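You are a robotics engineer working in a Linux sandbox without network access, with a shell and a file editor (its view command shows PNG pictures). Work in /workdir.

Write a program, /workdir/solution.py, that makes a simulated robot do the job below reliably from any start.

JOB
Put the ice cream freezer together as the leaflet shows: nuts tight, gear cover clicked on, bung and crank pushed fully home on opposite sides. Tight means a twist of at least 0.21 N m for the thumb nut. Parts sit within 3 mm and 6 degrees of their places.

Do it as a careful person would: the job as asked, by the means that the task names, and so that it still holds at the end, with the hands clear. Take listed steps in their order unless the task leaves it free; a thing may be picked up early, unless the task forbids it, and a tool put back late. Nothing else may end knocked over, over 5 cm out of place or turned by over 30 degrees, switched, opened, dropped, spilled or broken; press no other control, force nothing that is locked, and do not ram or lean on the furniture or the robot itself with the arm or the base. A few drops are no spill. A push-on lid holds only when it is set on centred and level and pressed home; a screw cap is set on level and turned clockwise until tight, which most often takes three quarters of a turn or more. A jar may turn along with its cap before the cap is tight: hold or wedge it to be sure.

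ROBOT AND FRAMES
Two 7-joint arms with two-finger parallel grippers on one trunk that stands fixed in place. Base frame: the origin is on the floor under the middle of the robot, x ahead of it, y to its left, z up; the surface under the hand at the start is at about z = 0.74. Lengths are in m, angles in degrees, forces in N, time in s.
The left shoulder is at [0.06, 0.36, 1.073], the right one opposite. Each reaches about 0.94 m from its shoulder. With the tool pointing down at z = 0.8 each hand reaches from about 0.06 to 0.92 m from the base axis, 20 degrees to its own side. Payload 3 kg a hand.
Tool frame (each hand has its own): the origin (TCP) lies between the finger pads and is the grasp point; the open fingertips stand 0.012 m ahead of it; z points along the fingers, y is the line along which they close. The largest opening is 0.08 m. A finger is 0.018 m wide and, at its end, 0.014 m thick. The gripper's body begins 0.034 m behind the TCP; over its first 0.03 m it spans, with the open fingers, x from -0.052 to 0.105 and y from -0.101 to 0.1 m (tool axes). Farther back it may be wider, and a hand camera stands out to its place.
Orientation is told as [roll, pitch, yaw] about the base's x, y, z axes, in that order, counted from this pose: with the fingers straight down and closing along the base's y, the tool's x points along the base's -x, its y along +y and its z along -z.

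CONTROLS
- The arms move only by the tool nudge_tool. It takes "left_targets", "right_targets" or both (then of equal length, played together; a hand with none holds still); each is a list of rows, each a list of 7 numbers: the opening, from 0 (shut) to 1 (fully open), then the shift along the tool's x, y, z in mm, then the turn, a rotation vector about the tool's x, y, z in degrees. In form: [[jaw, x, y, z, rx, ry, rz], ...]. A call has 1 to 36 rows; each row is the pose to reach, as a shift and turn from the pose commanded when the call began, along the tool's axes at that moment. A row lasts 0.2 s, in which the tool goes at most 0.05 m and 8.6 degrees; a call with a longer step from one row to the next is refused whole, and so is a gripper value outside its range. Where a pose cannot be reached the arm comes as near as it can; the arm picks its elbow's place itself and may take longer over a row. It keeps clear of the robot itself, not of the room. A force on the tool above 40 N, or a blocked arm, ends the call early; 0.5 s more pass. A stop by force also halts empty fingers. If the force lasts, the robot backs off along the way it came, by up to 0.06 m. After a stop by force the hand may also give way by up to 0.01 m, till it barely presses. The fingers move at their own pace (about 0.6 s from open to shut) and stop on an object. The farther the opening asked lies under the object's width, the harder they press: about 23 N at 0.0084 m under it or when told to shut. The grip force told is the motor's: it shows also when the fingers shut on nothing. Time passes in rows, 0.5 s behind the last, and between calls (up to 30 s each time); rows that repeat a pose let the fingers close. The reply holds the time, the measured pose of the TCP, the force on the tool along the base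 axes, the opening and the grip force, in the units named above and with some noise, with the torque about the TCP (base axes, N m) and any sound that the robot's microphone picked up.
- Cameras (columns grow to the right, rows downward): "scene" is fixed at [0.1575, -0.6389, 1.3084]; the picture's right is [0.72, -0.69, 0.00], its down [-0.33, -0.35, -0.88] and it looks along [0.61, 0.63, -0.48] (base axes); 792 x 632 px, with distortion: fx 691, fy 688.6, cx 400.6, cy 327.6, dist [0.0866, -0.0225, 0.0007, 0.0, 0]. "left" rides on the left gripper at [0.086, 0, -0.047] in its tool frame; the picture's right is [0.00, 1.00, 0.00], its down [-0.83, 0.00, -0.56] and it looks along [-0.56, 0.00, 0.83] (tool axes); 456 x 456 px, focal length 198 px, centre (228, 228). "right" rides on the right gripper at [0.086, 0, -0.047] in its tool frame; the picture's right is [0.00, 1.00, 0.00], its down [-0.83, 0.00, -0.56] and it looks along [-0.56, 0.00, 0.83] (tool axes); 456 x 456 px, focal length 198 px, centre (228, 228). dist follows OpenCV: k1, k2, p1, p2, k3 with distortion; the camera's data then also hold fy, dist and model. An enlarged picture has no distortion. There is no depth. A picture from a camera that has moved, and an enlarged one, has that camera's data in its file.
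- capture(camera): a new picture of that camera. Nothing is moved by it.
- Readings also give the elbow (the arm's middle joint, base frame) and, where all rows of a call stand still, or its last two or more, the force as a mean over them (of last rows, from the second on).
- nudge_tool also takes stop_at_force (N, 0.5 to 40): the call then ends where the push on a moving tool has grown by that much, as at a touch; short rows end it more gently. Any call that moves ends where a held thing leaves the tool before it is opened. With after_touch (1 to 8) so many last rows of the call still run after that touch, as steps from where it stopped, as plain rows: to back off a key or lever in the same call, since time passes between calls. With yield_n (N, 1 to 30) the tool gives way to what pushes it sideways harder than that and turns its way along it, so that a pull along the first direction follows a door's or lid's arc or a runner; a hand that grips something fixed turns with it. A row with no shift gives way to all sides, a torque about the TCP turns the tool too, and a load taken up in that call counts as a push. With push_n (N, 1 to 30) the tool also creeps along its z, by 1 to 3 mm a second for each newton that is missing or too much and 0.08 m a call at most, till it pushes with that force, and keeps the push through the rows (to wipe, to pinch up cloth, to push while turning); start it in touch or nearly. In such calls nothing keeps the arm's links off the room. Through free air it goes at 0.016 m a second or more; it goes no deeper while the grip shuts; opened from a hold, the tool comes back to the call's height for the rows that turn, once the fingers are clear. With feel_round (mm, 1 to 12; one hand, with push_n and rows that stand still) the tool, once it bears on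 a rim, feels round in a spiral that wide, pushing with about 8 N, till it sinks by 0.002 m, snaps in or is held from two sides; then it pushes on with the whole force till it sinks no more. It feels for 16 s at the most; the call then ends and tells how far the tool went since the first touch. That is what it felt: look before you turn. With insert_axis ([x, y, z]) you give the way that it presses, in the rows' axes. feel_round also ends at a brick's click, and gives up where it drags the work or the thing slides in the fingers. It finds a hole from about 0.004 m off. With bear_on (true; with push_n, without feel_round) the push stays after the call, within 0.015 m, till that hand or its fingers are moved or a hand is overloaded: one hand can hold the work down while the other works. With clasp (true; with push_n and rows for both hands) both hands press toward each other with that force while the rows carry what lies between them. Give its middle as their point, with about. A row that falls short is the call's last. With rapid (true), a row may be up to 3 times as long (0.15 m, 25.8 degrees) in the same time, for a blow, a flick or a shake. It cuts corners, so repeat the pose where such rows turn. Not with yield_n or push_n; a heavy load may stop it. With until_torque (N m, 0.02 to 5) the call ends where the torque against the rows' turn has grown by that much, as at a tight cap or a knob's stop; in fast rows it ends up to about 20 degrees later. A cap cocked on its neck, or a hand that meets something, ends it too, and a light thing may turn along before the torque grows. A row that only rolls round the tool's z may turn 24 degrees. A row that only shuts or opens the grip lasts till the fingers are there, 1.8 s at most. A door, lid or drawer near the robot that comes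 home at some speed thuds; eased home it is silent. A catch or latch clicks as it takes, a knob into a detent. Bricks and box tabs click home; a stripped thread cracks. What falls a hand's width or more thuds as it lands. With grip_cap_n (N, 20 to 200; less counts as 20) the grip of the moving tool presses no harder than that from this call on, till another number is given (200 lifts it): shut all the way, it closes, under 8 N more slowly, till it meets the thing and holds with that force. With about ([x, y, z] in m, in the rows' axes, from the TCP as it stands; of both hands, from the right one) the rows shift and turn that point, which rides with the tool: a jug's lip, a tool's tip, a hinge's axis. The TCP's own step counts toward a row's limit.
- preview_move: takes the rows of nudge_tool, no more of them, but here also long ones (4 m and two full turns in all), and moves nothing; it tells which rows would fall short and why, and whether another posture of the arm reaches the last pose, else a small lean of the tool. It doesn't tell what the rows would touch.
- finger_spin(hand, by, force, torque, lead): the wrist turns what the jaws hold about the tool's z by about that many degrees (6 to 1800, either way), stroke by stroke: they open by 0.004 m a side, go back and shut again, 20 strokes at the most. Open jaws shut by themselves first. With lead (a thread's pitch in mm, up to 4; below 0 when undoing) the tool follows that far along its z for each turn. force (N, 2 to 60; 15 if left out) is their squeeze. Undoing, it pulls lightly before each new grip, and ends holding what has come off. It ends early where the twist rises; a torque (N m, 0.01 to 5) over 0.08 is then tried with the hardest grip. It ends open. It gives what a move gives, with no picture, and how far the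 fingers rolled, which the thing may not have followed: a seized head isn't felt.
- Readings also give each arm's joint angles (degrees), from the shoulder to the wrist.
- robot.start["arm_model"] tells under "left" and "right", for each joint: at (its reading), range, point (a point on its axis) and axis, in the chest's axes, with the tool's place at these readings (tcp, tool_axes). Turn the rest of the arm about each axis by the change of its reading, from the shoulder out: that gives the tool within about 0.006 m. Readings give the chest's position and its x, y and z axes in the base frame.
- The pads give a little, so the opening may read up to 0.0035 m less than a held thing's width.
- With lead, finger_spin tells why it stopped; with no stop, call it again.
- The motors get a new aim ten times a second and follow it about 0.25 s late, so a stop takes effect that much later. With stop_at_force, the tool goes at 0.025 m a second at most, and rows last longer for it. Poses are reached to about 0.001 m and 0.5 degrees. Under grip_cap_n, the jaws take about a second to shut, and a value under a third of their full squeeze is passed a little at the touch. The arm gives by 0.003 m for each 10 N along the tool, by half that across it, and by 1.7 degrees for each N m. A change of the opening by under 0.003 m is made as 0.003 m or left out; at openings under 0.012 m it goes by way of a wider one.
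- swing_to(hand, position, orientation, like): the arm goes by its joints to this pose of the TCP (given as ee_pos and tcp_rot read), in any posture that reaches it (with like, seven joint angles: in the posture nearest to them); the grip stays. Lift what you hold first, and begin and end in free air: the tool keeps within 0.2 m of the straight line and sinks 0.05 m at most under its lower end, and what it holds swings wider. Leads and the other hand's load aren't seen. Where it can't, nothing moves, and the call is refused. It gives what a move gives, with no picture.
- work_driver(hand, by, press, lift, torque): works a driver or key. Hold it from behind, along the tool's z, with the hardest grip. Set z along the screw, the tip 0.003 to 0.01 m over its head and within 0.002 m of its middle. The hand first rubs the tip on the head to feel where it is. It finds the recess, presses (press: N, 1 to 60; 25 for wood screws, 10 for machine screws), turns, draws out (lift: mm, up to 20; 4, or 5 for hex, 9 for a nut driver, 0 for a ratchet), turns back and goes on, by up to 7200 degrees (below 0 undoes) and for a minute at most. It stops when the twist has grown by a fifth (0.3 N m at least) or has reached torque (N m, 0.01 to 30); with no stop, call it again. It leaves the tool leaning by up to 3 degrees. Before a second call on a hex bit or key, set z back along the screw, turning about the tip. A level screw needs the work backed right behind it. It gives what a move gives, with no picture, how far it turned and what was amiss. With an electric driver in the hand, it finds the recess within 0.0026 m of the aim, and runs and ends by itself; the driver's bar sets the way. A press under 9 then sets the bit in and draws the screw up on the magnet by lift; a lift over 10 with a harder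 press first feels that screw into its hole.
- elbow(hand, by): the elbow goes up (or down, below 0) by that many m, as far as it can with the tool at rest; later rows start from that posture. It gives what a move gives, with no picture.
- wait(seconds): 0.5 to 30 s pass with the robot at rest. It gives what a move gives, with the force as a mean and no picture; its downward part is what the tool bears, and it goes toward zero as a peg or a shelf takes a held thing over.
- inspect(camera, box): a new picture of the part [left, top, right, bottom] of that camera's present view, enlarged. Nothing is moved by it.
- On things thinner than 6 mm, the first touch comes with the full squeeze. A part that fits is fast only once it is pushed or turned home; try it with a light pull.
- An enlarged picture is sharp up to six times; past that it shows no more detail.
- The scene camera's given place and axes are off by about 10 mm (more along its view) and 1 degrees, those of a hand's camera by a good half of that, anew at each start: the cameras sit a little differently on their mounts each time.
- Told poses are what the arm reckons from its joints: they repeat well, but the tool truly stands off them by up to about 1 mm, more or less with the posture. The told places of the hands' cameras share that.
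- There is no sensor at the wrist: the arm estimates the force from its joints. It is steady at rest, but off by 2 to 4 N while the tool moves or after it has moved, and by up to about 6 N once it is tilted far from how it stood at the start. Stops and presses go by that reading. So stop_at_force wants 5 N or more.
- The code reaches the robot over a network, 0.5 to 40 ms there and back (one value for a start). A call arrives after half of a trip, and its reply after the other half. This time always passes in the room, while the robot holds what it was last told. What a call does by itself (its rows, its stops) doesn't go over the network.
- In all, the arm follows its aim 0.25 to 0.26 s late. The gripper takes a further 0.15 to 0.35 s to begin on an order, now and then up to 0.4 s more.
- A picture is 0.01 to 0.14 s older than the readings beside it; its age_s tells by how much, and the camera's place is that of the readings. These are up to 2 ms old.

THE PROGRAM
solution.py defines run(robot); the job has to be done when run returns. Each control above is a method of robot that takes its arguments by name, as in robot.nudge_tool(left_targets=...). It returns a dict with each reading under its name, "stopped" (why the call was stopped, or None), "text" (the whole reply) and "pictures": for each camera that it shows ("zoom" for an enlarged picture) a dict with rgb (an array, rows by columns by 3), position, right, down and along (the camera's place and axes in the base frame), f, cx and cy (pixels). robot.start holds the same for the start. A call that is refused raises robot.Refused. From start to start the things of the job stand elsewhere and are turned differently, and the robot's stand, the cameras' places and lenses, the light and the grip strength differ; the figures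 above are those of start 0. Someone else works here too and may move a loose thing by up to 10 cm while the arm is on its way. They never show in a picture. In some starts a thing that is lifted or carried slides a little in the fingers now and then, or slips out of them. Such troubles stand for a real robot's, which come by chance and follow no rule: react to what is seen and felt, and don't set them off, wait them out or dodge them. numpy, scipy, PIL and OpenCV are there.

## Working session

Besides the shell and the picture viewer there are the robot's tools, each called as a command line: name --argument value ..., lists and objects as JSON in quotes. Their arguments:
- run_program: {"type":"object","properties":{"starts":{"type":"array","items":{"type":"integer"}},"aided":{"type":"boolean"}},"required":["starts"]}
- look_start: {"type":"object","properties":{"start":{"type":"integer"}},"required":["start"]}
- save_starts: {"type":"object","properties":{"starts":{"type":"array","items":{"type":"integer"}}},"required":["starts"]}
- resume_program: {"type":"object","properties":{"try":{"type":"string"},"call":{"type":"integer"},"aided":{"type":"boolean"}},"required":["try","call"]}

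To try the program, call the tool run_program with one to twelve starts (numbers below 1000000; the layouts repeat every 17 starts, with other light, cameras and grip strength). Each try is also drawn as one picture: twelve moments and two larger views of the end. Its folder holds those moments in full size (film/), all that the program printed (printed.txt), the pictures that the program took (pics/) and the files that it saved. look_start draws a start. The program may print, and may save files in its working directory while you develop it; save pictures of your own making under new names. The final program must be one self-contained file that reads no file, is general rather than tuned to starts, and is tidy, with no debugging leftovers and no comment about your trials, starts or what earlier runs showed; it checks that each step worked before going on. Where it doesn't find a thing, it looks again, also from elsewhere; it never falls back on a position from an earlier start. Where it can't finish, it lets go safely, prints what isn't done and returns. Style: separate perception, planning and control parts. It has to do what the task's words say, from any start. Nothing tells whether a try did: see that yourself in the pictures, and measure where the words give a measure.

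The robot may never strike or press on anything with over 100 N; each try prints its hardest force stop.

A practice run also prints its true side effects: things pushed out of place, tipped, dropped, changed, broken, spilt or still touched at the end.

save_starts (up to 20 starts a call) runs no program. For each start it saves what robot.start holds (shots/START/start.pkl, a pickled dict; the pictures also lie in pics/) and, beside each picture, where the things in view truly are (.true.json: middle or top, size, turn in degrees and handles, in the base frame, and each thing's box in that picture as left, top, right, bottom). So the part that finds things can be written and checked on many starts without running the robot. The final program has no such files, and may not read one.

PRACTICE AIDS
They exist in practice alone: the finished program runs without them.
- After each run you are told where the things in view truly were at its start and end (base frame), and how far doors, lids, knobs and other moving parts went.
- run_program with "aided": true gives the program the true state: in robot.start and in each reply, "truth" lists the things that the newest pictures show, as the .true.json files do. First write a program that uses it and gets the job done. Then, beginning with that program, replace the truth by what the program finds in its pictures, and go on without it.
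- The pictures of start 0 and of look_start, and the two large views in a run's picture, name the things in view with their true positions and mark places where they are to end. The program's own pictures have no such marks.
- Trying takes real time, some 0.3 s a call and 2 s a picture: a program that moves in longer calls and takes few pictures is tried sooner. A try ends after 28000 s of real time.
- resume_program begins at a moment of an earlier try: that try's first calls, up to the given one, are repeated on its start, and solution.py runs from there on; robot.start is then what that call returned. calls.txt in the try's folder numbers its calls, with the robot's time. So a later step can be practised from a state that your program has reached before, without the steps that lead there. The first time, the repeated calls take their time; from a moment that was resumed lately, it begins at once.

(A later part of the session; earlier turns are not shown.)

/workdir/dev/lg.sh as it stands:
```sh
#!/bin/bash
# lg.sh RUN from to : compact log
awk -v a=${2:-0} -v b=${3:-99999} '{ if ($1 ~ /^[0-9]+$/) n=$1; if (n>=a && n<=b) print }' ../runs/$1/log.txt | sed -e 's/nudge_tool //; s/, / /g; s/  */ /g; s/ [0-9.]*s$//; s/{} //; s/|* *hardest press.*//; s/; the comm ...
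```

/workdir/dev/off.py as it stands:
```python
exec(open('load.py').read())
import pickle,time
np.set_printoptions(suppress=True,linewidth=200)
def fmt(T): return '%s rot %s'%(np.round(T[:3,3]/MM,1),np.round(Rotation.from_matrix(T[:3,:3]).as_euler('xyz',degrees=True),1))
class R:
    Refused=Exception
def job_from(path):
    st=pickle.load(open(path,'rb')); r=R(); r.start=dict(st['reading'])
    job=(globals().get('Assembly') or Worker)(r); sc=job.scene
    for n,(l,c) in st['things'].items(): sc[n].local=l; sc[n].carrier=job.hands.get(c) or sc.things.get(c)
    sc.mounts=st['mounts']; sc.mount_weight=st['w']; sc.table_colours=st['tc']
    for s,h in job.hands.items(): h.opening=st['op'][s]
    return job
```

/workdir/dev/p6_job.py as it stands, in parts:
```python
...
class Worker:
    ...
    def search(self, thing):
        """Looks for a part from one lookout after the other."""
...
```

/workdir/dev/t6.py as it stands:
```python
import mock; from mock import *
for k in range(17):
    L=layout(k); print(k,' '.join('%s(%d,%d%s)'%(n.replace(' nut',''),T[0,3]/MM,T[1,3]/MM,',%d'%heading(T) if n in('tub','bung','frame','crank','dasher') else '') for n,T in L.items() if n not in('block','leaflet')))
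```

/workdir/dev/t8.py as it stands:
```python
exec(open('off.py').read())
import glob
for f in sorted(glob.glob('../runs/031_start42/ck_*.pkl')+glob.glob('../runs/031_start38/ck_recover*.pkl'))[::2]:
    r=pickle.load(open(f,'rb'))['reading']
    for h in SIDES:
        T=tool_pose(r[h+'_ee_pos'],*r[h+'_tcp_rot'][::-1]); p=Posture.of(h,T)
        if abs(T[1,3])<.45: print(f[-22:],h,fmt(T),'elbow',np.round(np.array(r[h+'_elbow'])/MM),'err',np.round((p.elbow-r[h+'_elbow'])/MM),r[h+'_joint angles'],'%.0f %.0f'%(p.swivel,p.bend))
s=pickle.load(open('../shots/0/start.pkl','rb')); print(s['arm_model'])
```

View /workdir/start0/pics/000_scene.png

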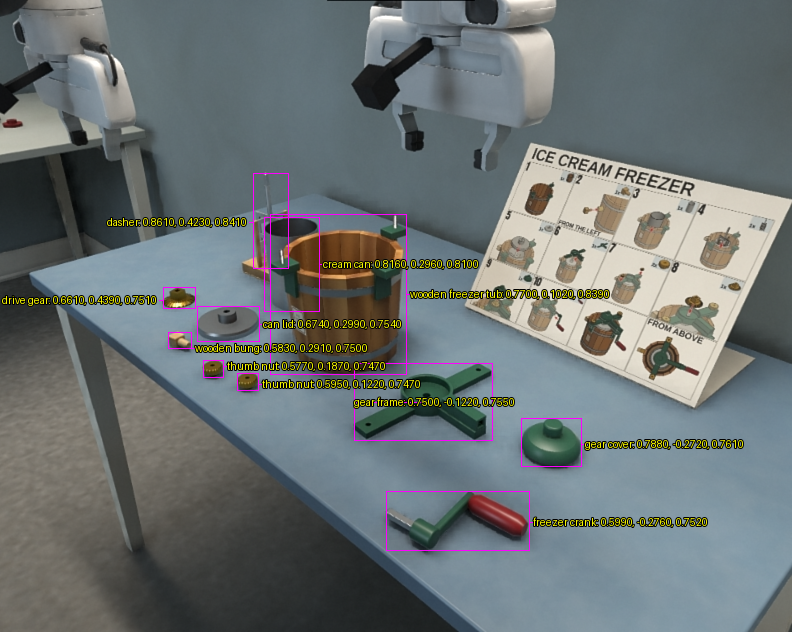

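```bash
cd /workdir/dev; export OMP_NUM_THREADS=1; python3 t8.py; python3 t6.py; ls ../runs/031_start42 | head -50; cat load.py
```

```text
t38/ck_recover_281.pkl right [ 743.3  -36.7 1036.7] rot [ 180.    -0.1 -119.8] elbow [ 296. -212. 1243.] err [ 13. -30.   5.] [38.6, 44.8, -22.6, 59.5, 16.0, 78.5, -41.4] 0 77
t38/ck_recover_333.pkl left [692.8 239.2 825.4] rot [179.7   0.4 134.7] elbow [ 303.  292. 1281.] err [ 4. 21.  0.] [18.3, 36.0, -7.9, 105.8, 7.5, 38.2, -39.2] -0 38
t38/ck_recover_526.pkl right [ 594.4  -27.2 1046.2] rot [ 179.9   -0.4 -134.9] elbow [ 182. -246. 1354.] err [ 17. -27.   2.] [55.4, 17.0, -26.1, 101.6, 8.2, 63.6, -18.5] -0 63
t38/ck_recover_565.pkl left [ 599.4  419.6 1120. ] rot [-180.     0.3 -179.7] elbow [ 127.  360. 1393.] err [-1.  7. -0.] [-34.4, -3.2, 27.5, 114.7, 1.7, 67.9, -7.2] 0 68
t38/ck_recover_604.pkl left [ 598.3  420.1 1120.6] rot [ 179.9   -0.3 -179.5] elbow [ 132.  329. 1390.] err [-5. 39.  3.] [-78.0, -8.1, 68.8, 114.2, 7.9, 69.1, -11.8] -0 69
t38/ck_recover_642.pkl left [ 599.   420.  1120.2] rot [-179.9    0.2 -179.9] elbow [ 123.  402. 1391.] err [  3. -35.   2.] [-118.2, 7.4, 114.4, 114.6, -7.2, 68.4, -0.9] 0 68
start42/ck_bung_20.pkl right [ 621.2  -20.3 1119.6] rot [-179.8  -10.1  134.6] elbow [ 225. -276. 1342.] err [-2.  4. -0.] [25.3, 20.0, 3.8, 84.1, 8.5, 79.0, 72.5] -10 79
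rt42/ck_dasher_160.pkl left [660.   49.9 987.6] rot [179.8   0.1 179.9] elbow [ 214.  184. 1301.] err [37. 77. 18.] [63.0, 34.1, -43.7, 93.1, 25.6, 63.2, 12.4] -0 59
art42/ck_frame_210.pkl left [ 667.8   57.2 1007.5] rot [179.9  -0.1 105.1] elbow [ 228.  218. 1314.] err [22. 47.  7.] [50.7, 29.0, -29.3, 91.5, 15.2, 63.5, -57.3] -0 62
t42/ck_recover_101.pkl left [665.  184.8 948.3] rot [ 179.8    0.3 -119.9] elbow [ 229.  245. 1328.] err [17. 61.  8.] [47.3, 25.7, -34.1, 107.3, 17.5, 52.4, 65.1] -0 51
t42/ck_recover_326.pkl left [674.  258.  831.9] rot [179.7   0.6 135.2] elbow [ 279.  244. 1285.] err [15. 77. 12.] [37.1, 36.2, -28.7, 110.5, 26.8, 39.2, -52.7] 0 36
t42/ck_recover_354.pkl left [673.9 258.6 824.9] rot [179.8   0.7 135. ] elbow [ 286.  261. 1287.] err [11. 60.  7.] [30.8, 35.2, -22.0, 110.8, 21.2, 37.2, -49.5] 0 35
t42/ck_recover_386.pkl left [673.7 258.2 826. ] rot [179.6   0.6 134.9] elbow [ 285.  258. 1286.] err [11. 63.  9.] [32.1, 35.4, -23.3, 110.7, 22.2, 37.4, -50.2] 0 35
t42/ck_recover_477.pkl left [ 598.7  125.1 1019.2] rot [179.9  -0.3 134.7] elbow [ 168.  269. 1368.] err [16. 37.  2.] [62.5, 12.7, -41.0, 113.7, 9.6, 57.3, -28.4] -0 57
2/ck_secondnut_316.pkl left [675.  259.3 999.2] rot [179.3   0.9 135.5] elbow [ 217.  274. 1346.] err [ 8. 59.  7.] [45.8, 20.7, -39.9, 107.7, 15.9, 55.9, -45.5] -0 54
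2/ck_secondnut_343.pkl left [ 672.9  257.1 1000.9] rot [179.9   0.4 135.1] elbow [ 219.  287. 1349.] err [ 6. 45.  4.] [39.4, 19.0, -32.7, 107.5, 12.4, 56.6, -43.5] 0 56
2/ck_secondnut_373.pkl left [ 674.4  258.9 1000.2] rot [179.8   0.7 135.1] elbow [ 220.  293. 1350.] err [ 6. 40.  3.] [36.4, 18.6, -29.5, 107.5, 11.2, 56.0, -42.9] 0 55
2/ck_secondnut_405.pkl left [ 673.   259.5 1000.7] rot [179.5   0.6 135.1] elbow [ 218.  290. 1350.] err [ 6. 43.  4.] [38.6, 18.6, -31.8, 108.0, 11.6, 55.8, -43.2] -0 55
{'left': {'at': [4.16, -14.9, 5.14, 133.73, 1.49, 61.11, 8.38], 'range': [[-164.0, 164.0], [-99.0, 99.0], [-164.0, 164.0], [6.0, 174.0], [-164.0, 164.0], [-33.0, 179.0], [-209.0, 119.0]], 'point': [[0.06, 0.36, 0.0], [0.06, 0.36, 0.0], [-0.021, 0.3659, 0.3054], [0.0576, 0.3528, 0.3265], [0.4293, 0.2957, 0.2132], [0.4293, 0.2957, 0.2132], [0.5164, 0.2829, 0.1063]], 'axis': [[0.0, 0.0, -1.0], [0.0725, 0.9974, 0.0], [0.2565, -0.0187, -0.9664], [0.1585, 0.9871, 0.023], [-0.8662, 0.1279, 0.483], [0.1461, 0.9893, 0.0002], [-0.0002, -0.0002, 1.0]], 'slides': [False, False, False, False, False, False, False], 'tcp': [0.5164, 0.2829, 0.0063], 'tool_axes': [[-1.0, 0.0005, -0.0002], [0.0005, 1.0, 0.0002], [0.0002, 0.0002, -1.0]]}, 'right': {'at': [11.32, 11.69, 4.63, 93.36, -1.04, 74.9, 16.23], 'range': [[-164.0, 164.0], [-99.0, 99.0], [-164.0, 164.0], [6.0, 174.0], [-164.0, 164.0], [-33.0, 179.0], [-209.0, 119.0]], 'point': [[0.06, -0.36, 0.0], [0.06, -0.36, 0.0], [0.1228, -0.3474, 0.3094], [0.2004, -0.3251, 0.2928], [0.5777, -0.2176, 0.273], [0.5777, -0.2176, 0.273], [0.6624, -0.1933, 0.1662]], 'axis': [[0.0, 0.0, 1.0], [-0.1962, 0.9806, 0.0], [0.1987, 0.0397, 0.9793], [-0.2731, 0.9618, 0.0164], [0.928, 0.2679, -0.2589], [-0.2777, 0.9607, -0.0012], [0.0019, -0.0007, -1.0]], 'slides':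 [False, False, False, False, False, False, False], 'tcp': [0.6626, -0.1933, 0.0662], 'tool_axes': [[-1.0, 0.0018, -0.0019], [0.0018, 1.0, -0.0007], [0.0019, -0.0007, -1.0]]}}
0 crank(559,-252,-83) cover(788,-272) frame(753,-87,-95) tub(770,104,-94) first(595,122) second(577,187) bung(583,291,-81) can(815,296) lid(674,299) dasher(861,423,-85) gear(661,439)
1 cover(838,-323) crank(640,-284,-68) frame(742,-88,-82) first(584,31) tub(805,106,-84) second(595,160) bung(592,221,-92) can(800,302) lid(666,331) dasher(790,429,-96) gear(587,436)
2 cover(852,-310) crank(688,-242,-95) frame(759,-111,-91) first(643,32) tub(811,89,-97) second(562,184) bung(637,233,-115) can(772,303) lid(610,335) dasher(796,458,-129) gear(659,486)
3 cover(867,-292) crank(632,-226,-114) frame(775,-113,-89) first(560,-7) second(554,76) tub(775,90,-111) bung(596,151,-85) can(799,300) lid(629,340) dasher(789,439,-63) gear(621,470)
4 cover(921,-296) crank(688,-246,-100) frame(808,-91,-92) first(566,65) tub(770,111,-82) second(579,151) bung(598,236,-123) can(821,306) lid(671,331) dasher(837,444,-95) gear(700,478)
5 cover(843,-307) crank(618,-258,-65) frame(775,-113,-89) first(589,-25) tub(801,81,-81) second(567,171) bung(688,260,-119) can(832,298) lid(668,359) dasher(884,461,-87) gear(699,482)
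6 cover(846,-301) crank(573,-122,-92) frame(775,-113,-89) first(593,8) tub(765,89,-103) second(565,124) bung(598,290,-99) can(815,300) lid(681,300) gear(620,436) dasher(910,447,-118)
7 cover(788,-313) crank(597,-254,-94) frame(826,-92,-92) first(576,-15) tub(771,97,-85) second(557,179) bung(594,246,-81) can(820,286) lid(690,303) dasher(909,438,-80) gear(671,443)
8 crank(646,-251,-108) cover(842,-271) frame(766,-84,-95) first(555,80) tub(750,120,-88) second(566,135) bung(586,189,-66) can(814,307) lid(612,324) dasher(755,465,-71) gear(615,467)
9 cover(839,-300) crank(664,-231,-63) frame(775,-113,-89) tub(805,84,-97) first(614,124) second(558,128) bung(561,250,-100) can(950,278) dasher(778,322,-83) lid(649,325) gear(569,434)
10 crank(697,-283,-122) cover(882,-268) frame(748,-100,-89) first(575,62) tub(793,98,-75) bung(614,133,-72) second(579,184) can(801,306) lid(678,329) gear(566,420) dasher(784,478,-116)
11 cover(854,-298) crank(671,-196,-113) frame(765,-102,-87) tub(751,84,-84) first(577,106) second(681,245) bung(559,254,-92) can(775,306) lid(631,356) dasher(791,455,-116) gear(631,467)
12 cover(822,-313) crank(643,-131,-103) frame(775,-113,-89) tub(787,64,-85) first(590,77) second(620,128) bung(643,228,-100) can(792,278) lid(656,346) dasher(877,457,-81) gear(766,490)
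13 cover(780,-322) crank(585,-255,-73) frame(671,-126,-98) first(577,2) tub(786,99,-79) second(605,116) bung(557,244,-108) can(802,298) lid(642,350) dasher(821,452,-75) gear(634,473)
14 cover(869,-308) crank(583,-235,-64) frame(775,-113,-89) first(611,53) tub(792,76,-102) second(568,148) bung(567,257,-78) can(817,277) lid(685,320) dasher(839,441,-96) gear(621,459)
15 crank(666,-309,-61) cover(857,-311) frame(791,-106,-89) first(594,50) tub(785,79,-85) second(624,139) bung(561,140,-66) can(847,308) lid(669,331) gear(651,435) dasher(863,454,-59)
16 crank(619,-291,-80) cover(898,-302) frame(735,-103,-91) tub(801,75,-95) first(605,84) second(606,140) bung(563,263,-68) can(817,307) lid(682,309) dasher(776,457,-74) gear(626,472)
calls.txt
ck_bung_105.pkl
ck_bung_20.pkl
ck_can_125.pkl
ck_dasher_160.pkl
ck_firstnut_236.pkl
ck_frame_210.pkl
ck_lid_182.pkl
ck_recover_101.pkl
ck_recover_312.pkl
ck_recover_326.pkl
ck_recover_340.pkl
ck_recover_354.pkl
ck_recover_370.pkl
ck_recover_386.pkl
ck_recover_402.pkl
ck_recover_477.pkl
ck_secondnut_305.pkl
ck_secondnut_316.pkl
ck_secondnut_330.pkl
ck_secondnut_343.pkl
ck_secondnut_357.pkl
ck_secondnut_373.pkl
ck_secondnut_389.pkl
ck_secondnut_405.pkl
film
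film.png
log.txt
pics
printed.txt
solution.py
v001.jpg
v002.jpg
v003.jpg
v004.jpg
v005.jpg
v006.jpg
v007.jpg
v008.jpg
v009.jpg
v010.jpg
v011.jpg
v012.jpg
v013.jpg
v014.jpg
v015.jpg
v016.jpg
v017.jpg
v018.jpg
v019.jpg
import glob,os
D=os.path.dirname(os.path.abspath(__file__))
for _f in sorted(glob.glob(D+'/p[0-9]_*.py')): exec(compile(open(_f).read(),_f,'exec'))
```

```bash
cd /workdir/dev; ls ../runs/031_start37/film; python3 -c "
from PIL import Image
import glob
fs=sorted(glob.glob('../runs/031_start37/film/*'))
print([Image.open(f).size for f in fs])"
```

```text
00_0s.png
01_38s.png
02_71s.png
03_110s.png
04_142s.png
05_180s.png
06_229s.png
07_284s.png
08_356s.png
09_490s.png
10_609s.png
11_737s.png
[(640, 400), (640, 400), (640, 400), (640, 400), (640, 400), (640, 400), (640, 400), (640, 400), (640, 400), (640, 400), (640, 400), (640, 400)]
```

View /workdir/runs/031_start37/film.png

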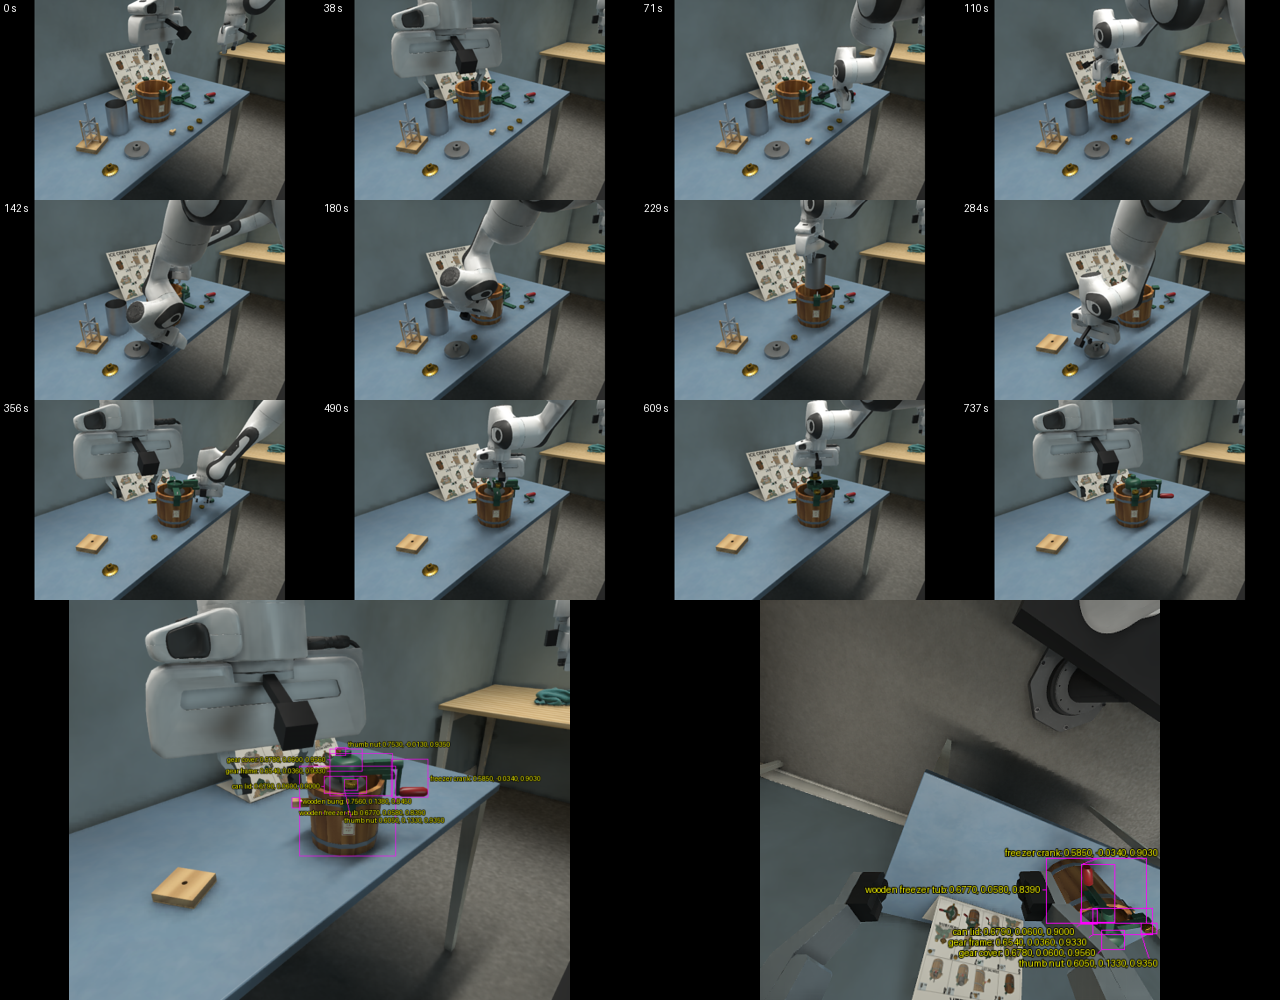

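```bash
cd /workdir/runs; grep -H "left the tool" */log.txt | cut -c1-230; grep -h "thud" */log.txt | cut -c1-250 | head; tail -5 031_start37/log.txt | cut -c1-200; grep -c . 031_start37/calls.txt; awk '{print $2}' 031_start37/calls.txt | sort | uniq -c; head -5 031_start37/calls.txt | cut -c1-200
```

```text
017_start0/log.txt:167 nudge_tool left 18 [0.0, -246.5, 171.1, -90.8, -2.4, 0.1, -3.8] {} -> [0.6745, 0.2997, 0.9919] [0.0, -24.8, -135.0] F [-0.1, -0.8, -0.3] M [-0.05, -0.12, -0.14] gap 0.0 stopped in row 8 (left hand): the held
027_start1/log.txt:475 nudge_tool left 3 [0.0, 6.4, -0.1, -24.2, 0.0, 0.0, 0.0] {} -> [0.5872, 0.4353, 0.7973] [-0.2, 14.8, 7.8] F [0.6, -0.4, -2.4] M [0.09, 0.19, 0.05] gap 0.0 27.9 stopped in row 3 (left hand): the held thing le
028_start1/log.txt:470 nudge_tool right 24 [0.0, -149.1, 381.6, -196.2, -0.2, -1.6, -1.2] {} -> [0.8352, -0.323, 0.9561] [0.1, 0.2, 45.3] F [-1.7, 0.2, 0.0] gap 0.0 27 t 752.2 stopped in row 6 (right hand): the held thing left the
167 nudge_tool left 18 [0.0, -246.5, 171.1, -90.8, -2.4, 0.1, -3.8] {} -> [0.6745, 0.2997, 0.9919] [0.0, -24.8, -135.0] F [-0.1, -0.8, -0.3] M [-0.05, -0.12, -0.14] gap 0.0 stopped in row 8 (left hand): the held thing left the tool; the commanded pos
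415 nudge_tool left 10 [0.4, 0.0, 0.0, -0.0, 0.0, 0.0, -180.0] {} -> [0.5948, 0.1278, 0.9529] [-0.4, -0.5, 79.4] F [1.5, 0.5, -0.8] M [0.0, 0.13, -0.04] gap 0.0363 0.0  heard: thud, thud  2.4s
470 nudge_tool right 24 [0.0, -149.1, 381.6, -196.2, -0.2, -1.6, -1.2] {} -> [0.8352, -0.323, 0.9561] [0.1, 0.2, 45.3] F [-1.7, 0.2, 0.0] gap 0.0 27 t 752.2 stopped in row 6 (right hand): the held thing left the tool heard: thud  2.6s
496 nudge_tool right 2 [0.5, 0.0, 0.0, -15.0, 0.0, 0.0, 0.0] {} -> [0.5867, -0.0583, 0.9402] [91.1, -0.6, 20.2] F [2.9, 0.7, -0.9] gap 0.0379 0 t 787.6  heard: thud | hardest press of base, trunk or arm so far: 46 N | stops so far: 2  1.3s
457 wait right 0  {'seconds': 1} -> [0.5881, -0.0314, 1.0456] [0.2, 0.1, 45.0] F [-0.3, -2.1, -1.1] gap 0.0601 0 t 730.2    1.1s
458 nudge_tool left 2 [0.5, 0.0, 0.0, 0.0, 0.0, 0.0, 0.0] {} -> [0.4198, 0.4995, 1.1197] [-0.1, 5.1, -25.0] F [0.6, 1.4, -2.9] gap 0.0416 0 t 731.3    0.7s
459 nudge_tool right 2 [0.9, 0.0, 0.0, 0.0, 0.0, 0.0, 0.0] {} -> [0.5881, -0.0314, 1.0456] [0.2, 0.1, 45.0] F [-0.7, -2.0, -1.1] gap 0.072 0 t 732.6    0.8s
460 nudge_tool right 18 [0.9, 450.3, -212.2, -74.4, -0.7, 4.8, 20.0] {} -> [0.4196, -0.4996, 1.1205] [0.1, 4.9, 24.9] F [0.1, -2.1, -1.1] gap 0.072 0 t 736.8    2.6s
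## [460] real s 1135
460
      3 10.8
      1 101.8
      1 103.7
      1 105.0
      1 105.9
      2 107.0
      2 110.3
      1 111.4
      1 113.0
      1 113.8
      1 115.1
      1 118.8
      1 120.3
      1 121.2
      2 122.7
      1 126.7
      1 131.4
      1 131.5
      1 133.9
      1 135.5
      2 139.5
      1 14.6
      1 140.5
      1 142.1
      1 142.9
      1 144.4
      1 145.5
      2 146.6
      1 148.2
      3 149.0
      1 150.1
      3 151.2
      1 152.2
      1 156.4
      1 157.7
      1 158.6
      1 159.5
      1 160.7
      1 162.0
      1 162.8
      3 17.1
      1 170.4
      1 171.5
      1 172.8
      1 173.6
      1 174.9
      1 179.8
      3 183.0
      1 189.2
      3 19.7
      2 193.9
      1 195.0
      1 196.6
      1 197.4
      1 199.2
      1 204.3
      1 205.7
      1 206.6
      2 208.1
      1 213.7
      2 217.2
      1 218.2
      1 219.8
      1 220.6
      1 221.9
      1 223.0
      1 224.1
      1 224.2
      1 228.3
      3 229.0
      1 229.8
      3 23.2
      1 236.2
      1 240.7
      1 242.2
      1 243.1
      1 244.0
      3 245.7
      2 249.6
      1 250.6
      1 252.2
      1 253.0
      1 254.3
      1 255.4
      2 256.5
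      1 261.5
      3 262.2
      1 263.5
      1 269.4
      1 273.8
      1 274.9
      1 275.8
      1 276.7
      2 277.9
      1 278.0
      2 281.7
      1 282.7
      1 284.2
      1 285.1
      1 286.9
      1 288.0
      2 289.1
      1 293.9
      3 294.6
      1 295.6
      1 298.1
      1 3.0
      1 301.5
      1 302.8
      1 303.8
      1 304.6
      1 305.7
      1 306.8
      1 307.7
      1 312.5
      1 313.6
      1 314.9
      3 316.2
      1 320.6
      2 325.1
      1 326.9
      1 328.5
      1 329.3
      1 330.6
      1 331.7
      2 332.8
      1 337.2
      3 337.9
      1 339.1
      2 340.4
      1 340.5
      1 341.4
      1 345.9
      1 347.6
      1 348.5
      1 349.4
      3 350.9
      2 355.3
      1 356.2
      1 357.8
      1 358.6
      1 360.4
      1 361.6
      1 362.6
      1 362.7
      1 366.0
      3 366.7
      1 367.7
      3 368.8
      1 369.8
      1 373.4
      1 374.6
      1 375.4
      1 376.4
      1 377.6
      2 379.5
      1 38.3
      2 382.1
      1 384.1
      1 385.2
      1 386.7
      1 390.4
      1 394.3
      1 395.8
      1 399.1
      3 4.7
      1 403.2
      1 404.7
      1 408.0
      1 411.9
      1 413.4
      1 416.7
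      2 42.3
      1 420.4
      1 421.9
      1 426.8
      1 43.3
      1 430.5
      1 432.0
      1 436.1
      1 439.8
      1 44.9
      1 441.3
      1 446.2
      1 45.7
      1 450.4
      1 451.9
      1 453.6
      1 454.9
      1 456.2
      1 457.5
      1 458.8
      1 460.9
      1 462.2
      1 463.5
      1 465.5
      1 466.8
      1 468.1
      1 469.1
      1 47.0
      1 470.2
      3 471.6
      1 476.6
      1 48.3
      2 480.4
      1 481.3
      1 482.9
      1 483.7
      1 485.3
      1 486.4
      2 487.5
      1 49.2
      1 490.4
      2 491.1
      1 491.2
      1 492.5
      3 493.6
      1 494.9
      1 498.1
      1 499.4
      1 50.3
      1 500.3
      1 501.2
      1 502.5
      2 504.0
      2 506.6
      1 508.5
      1 509.6
      1 51.8
      1 511.1
      1 514.5
      1 518.2
      1 519.7
      1 523.0
      1 526.7
      1 528.0
      1 53.1
      1 531.3
      1 535.0
      1 536.5
      1 539.8
      1 543.5
      1 545.2
      1 548.5
      1 55.0
      1 552.4
      1 553.9
      1 557.2
      1 561.1
      1 562.6
      1 565.9
      1 569.9
      2 57.2
      1 571.4
      1 573.2
      1 574.5
      1 575.8
      1 577.1
      1 578.4
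      1 579.7
      1 581.0
      1 582.4
      1 583.6
      1 585.0
      1 586.3
      1 587.2
      1 588.3
      3 589.9
      3 591.8
      2 596.0
      1 597.0
      1 598.5
      1 599.4
      2 60.7
      1 600.7
      1 601.8
      2 602.9
      1 608.5
      3 609.2
      1 610.6
      1 613.7
      1 617.0
      1 617.8
      1 618.9
      1 619.8
      1 620.7
      1 621.9
      2 622.0
      1 626.4
      2 631.0
      1 631.9
      1 633.5
      1 634.3
      1 636.1
      1 637.2
      2 638.4
      1 644.0
      3 644.8
      1 646.3
      1 651.2
      1 653.0
      1 653.9
      1 654.8
      1 656.1
      1 657.4
      1 658.3
      1 662.6
      1 663.7
      1 665.0
      2 666.2
      1 666.3
      1 671.3
      2 675.5
      1 678.2
      1 679.7
      2 683.5
      1 684.5
      1 686.0
      1 686.9
      1 688.2
      1 689.3
      2 690.4
      1 693.5
      3 694.2
      1 695.8
      3 696.9
      1 698.2
      3 7.3
      2 70.9
      1 702.7
      1 704.0
      1 704.9
      1 705.8
      1 709.6
      1 71.8
      1 710.9
      1 711.8
      1 718.1
      1 719.2
      1 720.5
      1 721.2
      1 722.5
      1 726.9
      3 728.3
      1 73.4
      1 730.2
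      1 731.3
      1 732.6
      1 736.8
      1 74.2
      1 75.5
      1 76.6
      2 77.7
      1 79.5
      1 81.1
      1 82.2
      1 83.1
      2 84.2
      2 90.4
      1 91.3
      1 92.9
      1 93.8
      1 95.0
      1 96.2
      2 97.3
1 3.0 s nudge_tool
2 4.7 s nudge_tool
3 4.7 s capture
4 4.7 s inspect
5 7.3 s nudge_tool
```

```bash
cd /workdir/dev; grep '^##' ../runs/031_start37/log.txt | cut -c1-200; python3 - <<'E'
import re
t=0;n=0
for l in open('../runs/031_start37/log.txt'):
    m=re.search(r' ([0-9.]+)s$',l.strip())
    if m and l[0].isdigit(): t+=float(m[1]); n+=1
print(n,t)
E
```

```text
## [20] find frame 6 [ 775.1 -114.2  740. ] rot [ -0.    0.  -90.1] [0.74 0.84]
## [20] find cover 6 [ 866.2 -291.3  740. ] rot [0. 0. 0.] [0.77 0.84]
## [20] find crank 6 [ 631.4 -225.5  752. ] rot [  90.     0.  -113.6] [0.82 0.78]
## [20] find block 6 [789.4 438.4 740. ] rot [ 0.   0.  27.4] [0.73 0.81]
## [20] find can 6 [799.4 301.1 740. ] rot [-0.  0.  0.] [0.73 0.91]
## [20] find lid 6 [629.7 340.6 740. ] rot [-0.  0.  0.] [0.78 0.87]
## [20] find gear 6 [621.8 470.2 740. ] rot [ 0.   0.  82.4] [0.65 0.77]
## [20] find bung 6 [596.9 152.5 740. ] rot [ -0.  -0. -86.] [0.7  0.85]
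## [20] find first nut 6 [560.   -5.3 740. ] rot [ 0. -0. -0.] [0.91 0.91]
## [20] find second nut 6 [554.7  77.8 740. ] rot [-0. -0. -0.] [0.91 0.86]
## [20] checkpoint bung_20
## [20] grip bung left [595.8 165.7 756.5] rot [-180.  -34.  -84.]
## [30] TROUBLE the bung is not where it should be ['bring_tub', 'set_aside', 'pick_up', 'grip', 'lose']
## [30] checkpoint recover_30
## [33] checkpoint bung_33
## [37] find bung 2 [567.3 215.2 740. ] rot [  0.   -0.  -81.8] [0.76 0.8 ]
## [37] grip first nut left [559.6  -5.8 753.5] rot [180.  -0.  45.]
## [46] set_down first nut [ 630. -140.  740.] rot [ 0.  0. -0.]
## [52] grip second nut left [554.3  77.6 753.5] rot [180.  -0.  75.]
## [61] set_down second nut [630. 240. 740.] rot [ 0.  0. -0.]
## [67] grip tub left [740.3 167.7 890. ] rot [-180.     0.    24.2]
## [83] grip bung left [565.4 228.  756.5] rot [-180.   -40.   -81.8]
## [102] release bung [-4.8  1.1  0.2] rot [0.  0.3 1. ]
## [117] DONE bung [-109.4   -1.3   95.1] rot [ 0.   0.3 -0.2] short -0.6 clicks 0
## [117] TRUTH wooden freezer tub [0.719, 0.061, 0.84] -69.0 0 [0.74, 0.939]
## [117] TRUTH wooden bung [0.679, 0.167, 0.845] -69.0 0 [0.835, 0.855]
## [117] checkpoint can_117
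## [117] grip tub right [753.9 -32.  918.7] rot [-180.     0.1  -69.7]
## [129] grip can left [777.1 340.4 874. ] rot [-180.   -0. -150.]
## [146] release can [ 0.2  0.9 -0. ] rot [ -0.3   0.1 120. ]
## [152] DONE can [ 0.2  0.6 14.2] rot [ -0.3   0.1 120. ] short 0.2 clicks 0
## [152] TRUTH wooden freezer tub [0.67, 0.052, 0.839] -135.0 0 [0.74, 0.939]
## [152] TRUTH cream can [0.673, 0.054, 0.824] -103.0 0 [0.754, 0.894]
## [152] TRUTH can lid [0.629, 0.34, 0.754] -104.0 0 [0.74, 0.768]
## [152] checkpoint dasher_152
## [152] grip dasher left [789.9 440.1 927. ] rot [-180.     0.   116.7]
## [168] release dasher [ 0.3  0.  -0.7] rot [  -0.1    0.1 -179.8]
## [174] DONE dasher [ 0.3  1.4 17.5] rot [ -0.1   0.1 179.9] short -0.5 clicks 0
## [174] TRUTH wooden freezer tub [0.67, 0.052, 0.839] -135.0 0 [0.74, 0.939]
## [174] TRUTH dasher [0.673, 0.053, 0.855] -135.0 0 [0.758, 0.952]
## [174] TRUTH dasher block [0.789, 0.439, 0.751] -63.0 0 [0.74, 0.762]
## [174] checkpoint lid_174
## [174] grip lid left [629.5 341.1 771. ] rot [-180.    0.  105.]
## [190] release lid [-0.1  0.1  4.9] rot [ -0.2   0.2 -45.1]
## [202] DONE lid [ -0.1   0.5 145.8] rot [ -0.2   0.2 134.4] short -0.2 clicks 0
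## [202] TRUTH wooden freezer tub [0.67, 0.052, 0.839] -135.0 0 [0.74, 0.939]
## [202] TRUTH can lid [0.673, 0.054, 0.9] -96.0 0 [0.886, 0.914]
## [202] checkpoint frame_202
## [202] grip frame right [ 774.8 -164.2  762. ] rot [180.    0.  -90.1]
## [222] release frame [0.5 0.2 0.1] rot [-0.2 -0.  -0.2]
## [228] DONE frame [  0.5   0.1 178.1] rot [-0.2 -0.  -0.1] short 0.1 clicks 0
## [228] TRUTH wooden freezer tub [0.67, 0.052, 0.839] -135.0 0 [0.74, 0.939]
## [228] TRUTH gear frame [0.648, 0.029, 0.933] -135.0 0 [0.918, 0.949]
## [228] checkpoint firstnut_228
## [228] grip first nut right [ 631.  -140.2  753.5] rot [-180.    0.  -60.]
## [247] release first nut [-0.  -0.7  5.1] rot [ -0.    0.1 149.7]
## [289] twists [0.61 0.27 0.39 0.5  0.37 0.34 0.19 0.01 0.02] True
## [295] DONE first nut [  0.2 105.3 186.7] rot [ -0.    0.1 149.7] short -1.3 clicks 0
## [295] TRUTH wooden freezer tub [0.671, 0.051, 0.839] -135.0 0 [0.74, 0.939]
## [295] TRUTH thumb nut0 [0.63, 0.24, 0.747] 8.0 0 [0.74, 0.755]
## [295] TRUTH thumb nut1 [0.746, -0.02, 0.935] -6.0 0 [0.928, 0.943]
## [295] checkpoint secondnut_295
## [295] grip second nut left [629.7 240.1 753.5] rot [180.  -0. 120.]
## [315] release second nut [ 0.3 -0.4  6.2] rot [ -0.   -0.1 150.4]
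## [357] twists [-0.06  0.49  0.42  0.39  0.23  0.04  0.12  0.55  0.34] True
## [363] DONE second nut [  -0.6 -103.6  188.1] rot [ -0.   -0.1 150.4] short 0.1 clicks 0
## [363] TRUTH wooden freezer tub [0.671, 0.052, 0.839] -135.0 0 [0.74, 0.939]
## [363] TRUTH thumb nut0 [0.6, 0.128, 0.935] 0.0 0 [0.928, 0.943]
## [363] TRUTH thumb nut1 [0.746, -0.02, 0.935] -7.0 0 [0.928, 0.943]
## [363] checkpoint gear_363
## [366] grip gear left [621.5 471.9 763. ] rot [-180.    -0.   174.4]
## [381] FEEL gear [ 0.3 -0.2 21.6] rot [-0.3  0.1 -0. ]
## [383] release gear [0.6 0.3 0.6] rot [-0.1 -0.1  0.1]
## [389] DONE gear [  0.1   2.  187.9] rot [  -0.1   -0.1 -179.3] short -0.1 clicks 0
## [389] TRUTH wooden freezer tub [0.671, 0.052, 0.839] -135.0 0 [0.74, 0.939]
## [389] TRUTH gear frame [0.647, 0.03, 0.933] -135.0 0 [0.918, 0.949]
## [389] TRUTH drive gear [0.673, 0.053, 0.939] -134.0 0 [0.928, 0.95]
## [389] TRUTH gear cover [0.867, -0.292, 0.761] -9.0 0 [0.74, 0.782]
## [389] checkpoint cover_389
## [389] grip cover right [ 866.2 -291.6  782. ] rot [-180.   12. -180.]
## [405] release cover [-0.3  0.2  2. ] rot [  0.3  -0.  134.9]
## [417] DONE cover [  0.4  -0.2 196.6] rot [  0.3  -0.  134.8] short 1.6 clicks 1
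## [417] TRUTH wooden freezer tub [0.671, 0.052, 0.839] -135.0 0 [0.74, 0.939]
## [417] TRUTH gear cover [0.672, 0.054, 0.956] -10.0 0 [0.935, 0.977]
## [417] checkpoint crank_417
## [422] grip crank right [ 628. -234.  755.] rot [ 180.     0.  -113.4]
## [441] release crank [15.4 -0.3  0.5] rot [ 0.2 -0.1 -0.1]
## [456] DONE crank [106.2  -0.4 199.4] rot [ 0.2 -0.1 -0.2] short 0.0 clicks 1
## [456] TRUTH wooden freezer tub [0.677, 0.058, 0.839] -134.0 0 [0.74, 0.939]
## [456] TRUTH freezer crank [0.585, -0.034, 0.903] -134.0 2 [0.853, 0.953]
## [456] checkpoint recover_456
## [460] real s 1135
357 1039.3999999999999
```

```bash
cd /workdir/dev; df -h /workdir | tail -1; ls ../runs/031_start39/pics | head -8; ls ../runs/031_start39/pics | wc -l; cat $(ls ../runs/031_start39/pics/*.json | grep -v true | sed -n 20p); echo; grep -n "crank" ../runs/031_start39/log.txt | cut -c1-170 | head -30; ./lg.sh 031_start39 470 497 200 | grep -v "^#" | head -20
```

```text
/dev/vda        252G  2.3G   79G   3% /
000_left.json
000_left.png
000_right.json
000_right.png
000_scene.json
000_scene.png
004_left.json
004_left.png
256
{"position": [0.5044, -0.0252, 0.8306], "right": [0.0022, 1.0, -0.0034], "down": [0.8285, 0.0, 0.56], "along": [0.56, -0.004, -0.8285], "f": 959.6, "cx": 203.7, "cy": -198.9, "age_s": 0.025}
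11:## [20] find crank 6 [ 620.1 -260.2  752. ] rot [ 90.    0.  -65.6] [0.75 0.77]
470 left 3 [0.8 8.6 -1.2 -52.2 -0.2 0.8 -5.4] -> [0.6683 0.0515 1.0444] [-0.2 -0.1 -30.0] F [3.3 -0.9 -1.6] gap 0.0595 0 t 789.3 stops so far: 1 the hardest at 40 N
473 left 18 [0.8 439.2 264.0 -77.3 0.0 5.1 -5.0] -> [0.4206 0.4996 1.1227] [0.2 5.1 -24.9] F [1.0 -0.6 1.1] gap 0.0595 0 t 794.3 stops so far: 1 the hardest at 40 N
474 right 19 [0.6 -488.3 -6.0 225.4 -1.3 -17.0 -20.0] -> [0.8449 -0.3083 0.8528] [0.1 -12.1 45.1] F [-1.5 1.7 -0.1] gap 0.0458 0 t 798.6 stops so far: 1 the hardest at 40 N
476 right 2 [0.6 6.6 0.9 35.2 0.1 0.1 0.1] -> [0.8446 -0.3066 0.8172] [0.1 -12.3 45.0] F [-0.4 -0.5 -0.6] gap 0.0458 0 t 799.6 stops so far: 1 the hardest at 40 N
477 right 2 [0.6 5.9 -0.5 26.6 0.1 0.3 0.0] {'stop_at_force': 10} -> [0.8447 -0.3072 0.7897] [-0.1 -11.8 45.1] F [-0.8 0.1 -0.4] gap 0.0458 0 t 801.1 stops so far: 1 the hardest at 40 N
478 right 1 [0.6 1.3 0.0 7.6 -0.1 -0.2 0.1] {'stop_at_force': 10} -> [0.8453 -0.3066 0.7818] [0.0 -11.8 44.6] F [-0.7 0.9 0.0] gap 0.0458 0 t 802.0 stops so far: 1 the hardest at 40 N
479 right 2 [0.0 0.0 0.0 0.0 0.0 0.0 0.0] -> [0.8452 -0.3064 0.7817] [0.0 -11.8 44.6] F [-0.9 0.7 -0.2] gap 0.0223 32 t 803.5 stops so far: 1 the hardest at 40 N
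480 right 3 [0.0 -2.0 0.0 -9.8 0.0 0.0 0.0] -> [0.8451 -0.3067 0.7915] [-0.1 -11.8 44.6] F [1.1 1.2 -1.8] gap 0.0223 32 t 804.6 stops so far: 1 the hardest at 40 N
481 right 3 [0.0 -4.1 -0.0 -19.6 0.0 0.0 0.0] -> [0.8447 -0.3068 0.812] [-0.1 -11.8 44.6] F [-0.2 1.1 -1.0] gap 0.0223 32 t 805.7 stops so far: 1 the hardest at 40 N
483 right 23 [0.0 -165.3 371.4 -164.0 0.6 -0.4 3.2] -> [0.6743 0.0477 1.0061] [-0.2 -12.1 41.5] F [-0.3 2.1 -0.5] gap 0.0223 32 t 811.3 stops so far: 1 the hardest at 40 N
484 right 1 [0.0 -0.7 -0.4 0.6 -0.2 -0.1 0.1] -> [0.6756 0.0475 1.0056] [0.2 -12.4 41.4] F [-1.6 0.7 -1.6] gap 0.0223 32 t 812.0 stops so far: 1 the hardest at 40 N
487 right 1 [0.0 -2.1 0.2 0.3 0.1 1.2 0.1] -> [0.6767 0.0495 1.0058] [0.0 -11.4 41.5] F [-0.8 1.3 -1.2] gap 0.0223 32 t 813.6 stops so far: 1 the hardest at 40 N
488 right 23 [0.0 6.6 -0.8 32.4 -0.1 0.2 0.1] {'stop_at_force': 8} -> [0.6772 0.0489 0.9781] [0.3 -10.9 41.4] F [-0.6 2.3 0.4] gap 0.0223 32 t 818.8 stopped in row 23 (right hand): FORCE stops so far:
489 right 2 [0.5 0.0 0.0 0.0 0.0 0.0 0.0] -> [0.6772 0.0489 0.978] [0.3 -10.9 41.4] F [-0.6 2.3 -0.2] gap 0.0384 0 t 820.1 stops so far: 1 the hardest at 40 N
490 right 2 [0.5 -2.8 0.1 -14.7 0.0 0.0 0.0] -> [0.6767 0.0486 0.9932] [0.3 -10.9 41.4] F [-0.5 1.7 -1.0] gap 0.0384 0 t 821.0 stops so far: 1 the hardest at 40 N
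491 right 2 [0.5 -4.7 0.1 -24.5 0.0 0.0 0.0] -> [0.677 0.0486 1.0174] [0.3 -10.9 41.4] F [1.1 1.2 -1.5] gap 0.0384 0 t 821.9 stops so far: 1 the hardest at 40 N
492 right 2 [0.2 3.4 -0.2 13.8 -0.0 10.9 -3.6] -> [0.6761 0.0479 1.0036] [-0.1 0.1 44.8] F [0.2 0.2 -1.5] gap 0.0144 0 t 823.5 stops so far: 1 the hardest at 40 N
493 right 2 [0.0 0.0 0.0 0.0 0.0 0.0 0.0] -> [0.6761 0.0479 1.0036] [-0.1 0.1 44.8] F [0.2 0.2 -1.6] gap 0.0 23 t 824.9 stops so far: 1 the hardest at 40 N
494 right 2 [0.0 -9.4 -0.3 6.4 0.0 0.0 0.0] -> [0.683 0.055 0.9965] [-0.1 0.2 44.8] F [-1.2 1.2 -0.4] gap 0.0 22 t 825.8 stops so far: 1 the hardest at 40 N
495 right 35 [0.0 0.4 -0.8 51.3 0.0 -0.1 0.0] {'stop_at_force': 32} -> [0.6839 0.0542 0.9901] [-0.2 -0.2 44.8] F [0.3 0.9 2.6] gap 0.0 23 t 830.4 stopped in row 21 (right hand): FORCE heard: snap | st
```

```bash
cd /workdir/dev; for r in 031_start39 031_start38 031_start42; do echo == $r; grep -c . ../runs/$r/log.txt; cat ../runs/$r/printed.txt | cut -c1-100 | head -20; done; grep -n "agree crank\|release crank\|grip crank" ../runs/031_start38/log.txt | cut -c1-150 | head; grep -n "agree dasher" ../runs/031_start3[89]/log.txt | cut -c1-170
```

```text
== 031_start39
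718
308 ['first nut'] the first nut is not where it should be
440 ['gear'] the gear does not go in
500 ['cover'] the cover is not home
512 ['cover'] the cover is not home
524 ['cover'] the cover is not home
535 ['cover'] the cover is not home
546 ['cover'] the cover is not home
557 ['cover'] the cover is not home
568 ['cover'] the cover is not home
579 ['cover'] the cover is not home
STOP 579 Trouble('the cover is not home') ['build:1826', 'persist:1711', 'g:2173', 'fit:1840', 'veri
== 031_start38
778
281 ['first nut'] the first nut is not where it should be
318 ['second nut'] the second nut is not where it should be
333 ['second nut'] the second nut is not where it should be
503 ['crank'] the crank could not be pressed home
526 ['crank'] the crank is not where it should be
545 ['crank'] the crank was not found
565 ['crank'] the crank was not found
585 ['crank'] the crank was not found
604 ['crank'] the crank was not found
623 ['crank'] the crank was not found
642 ['crank'] the crank was not found
STOP 642 Trouble('the crank was not found') ['build:1826', 'persist:1711', 'g:2173', 'fit:1831', 'fi
== 031_start42
585
101 ['bung'] the bung is not where it should be
312 ['second nut'] the second nut is not where it should be
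326 ['second nut'] the second nut is not where it should be
340 ['second nut'] the second nut is not where it should be
354 ['second nut'] the second nut is not where it should be
370 ['second nut'] the second nut is not where it should be
386 ['second nut'] the second nut is not where it should be
402 ['second nut'] the second nut is not where it should be
477 ['second nut'] no grasp serves for the second nut
STOP 477 Trouble('no grasp serves for the second nut') ['build:1826', 'persist:1711', 'g:2173', 'fit
564:## [475] grip crank right [ 688.5 -253.6  755. ] rot [ 180.     0.  -100.1]
566:#  agree crank [0.89 0.93]   [ 689.5 -246.2  752. ] rot [  90.     0.  -100.2] v162
573:#  agree crank [0.83 0.9 ]  right [-8.9 -0.7  3.6] rot [-89.9   0.1   0. ] v163
576:#  agree crank [0.69 0.84]  right [-8.8 -1.   3. ] rot [-89.8  -0.3  -0.3] v164
581:#  agree crank [0.77 0.83]  right [-9.  -0.8 10.2] rot [-89.   19.3   1.5] v170
586:## [494] release crank [16.1  0.2  0.8] rot [-0.4 -0.4  0.1]
621:#  agree crank [0.4  0.42] NO tub [106.6   1.6 199.8] rot [-0.4 -0.4 -1.3] v179
630:#  agree crank [0.32 0.42] NO tub [105.8   1.5 199. ] rot [-0.  -0.  -0.4] v183
651:#  agree crank [0.23 0.37] NO tub [102.9  -2.  199. ] rot [0.  0.  3.1] v197
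673:#  agree crank [0.07 0.27] NO tub [106.7   0.4 199. ] rot [-0.  -0.  -4.8] v211
../runs/031_start38/log.txt:158:#  agree dasher [0.95 0.62]  block [-0.2 -0.3  4. ] rot [ 0.   0.  90.2] v39
../runs/031_start38/log.txt:165:#  agree dasher [0.93 0.94]  left [ 32.1   0.6 180.7] rot [-169.7    0.1   90.1] v40
../runs/031_start38/log.txt:168:#  agree dasher [0.89 0.97]  left [ 33.3   0.9 180.9] rot [-169.4    0.1   90.2] v41
../runs/031_start38/log.txt:180:#  agree dasher [0.9 0. ]  tub [ 0.  -0.6 17.6] rot [   0.2   -0.1 -179.4] v49
../runs/031_start38/log.txt:200:#  agree dasher [0.73 0.85]  tub [-0.2 -0.6 17.6] rot [   0.2   -0.1 -179.1] v57
../runs/031_start38/log.txt:492:#  agree dasher [0.87 0.  ]  tub [-1.5 -1.  17.6] rot [  0.2  -0.1 179.1] v135
../runs/031_start38/log.txt:508:#  agree dasher [0.35 0.  ] NO tub [ 6.4 -2.4 17.7] rot [  0.4   0.1 160. ] v143
../runs/031_start39/log.txt:179:#  agree dasher [0.92 0.9 ]  block [ 1.  -1.1  4. ] rot [ 0.   0.  90.5] v42
../runs/031_start39/log.txt:186:#  agree dasher [0.88 0.95]  left [ 64.2   0.3 172.1] rot [-159.4    0.    90.1] v43
../runs/031_start39/log.txt:189:#  agree dasher [0.95 0.98]  left [ 55.9  -0.3 176.3] rot [-162.5   -0.    89.8] v44
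../runs/031_start39/log.txt:201:#  agree dasher [0.86 0.  ]  tub [-0.8 -0.3 18.5] rot [   0.1   -0.1 -179.8] v52
../runs/031_start39/log.txt:221:#  agree dasher [0.83 0.78]  tub [-0.6 -0.  18.3] rot [  0.1  -0.1 179.9] v60
../runs/031_start39/log.txt:475:#  agree dasher [0.9 0. ]  tub [ 0.   1.4 18.3] rot [   0.    -0.1 -171.6] v132
../runs/031_start39/log.txt:490:#  agree dasher [0.74 0.  ]  tub [ 8.1  2.5 18.3] rot [  0.1  -0.1 147.3] v140
../runs/031_start39/log.txt:500:#  agree dasher [0. 0.] NO tub [ 8.1  2.5 18.3] rot [  0.1  -0.1 147.3] v146
../runs/031_start39/log.txt:510:#  agree dasher [0. 0.] NO tub [ 8.1  2.5 18.3] rot [  0.1  -0.1 147.3] v152
../runs/031_start39/log.txt:531:#  agree dasher [0.93 0.  ]  tub [ 0.4  1.2 18.3] rot [  0.    0.1 102.7] v157
../runs/031_start39/log.txt:546:#  agree dasher [0.42 0.  ] NO tub [ 8.4  4.1 18.2] rot [ 0.   0.1 61.6] v165
```

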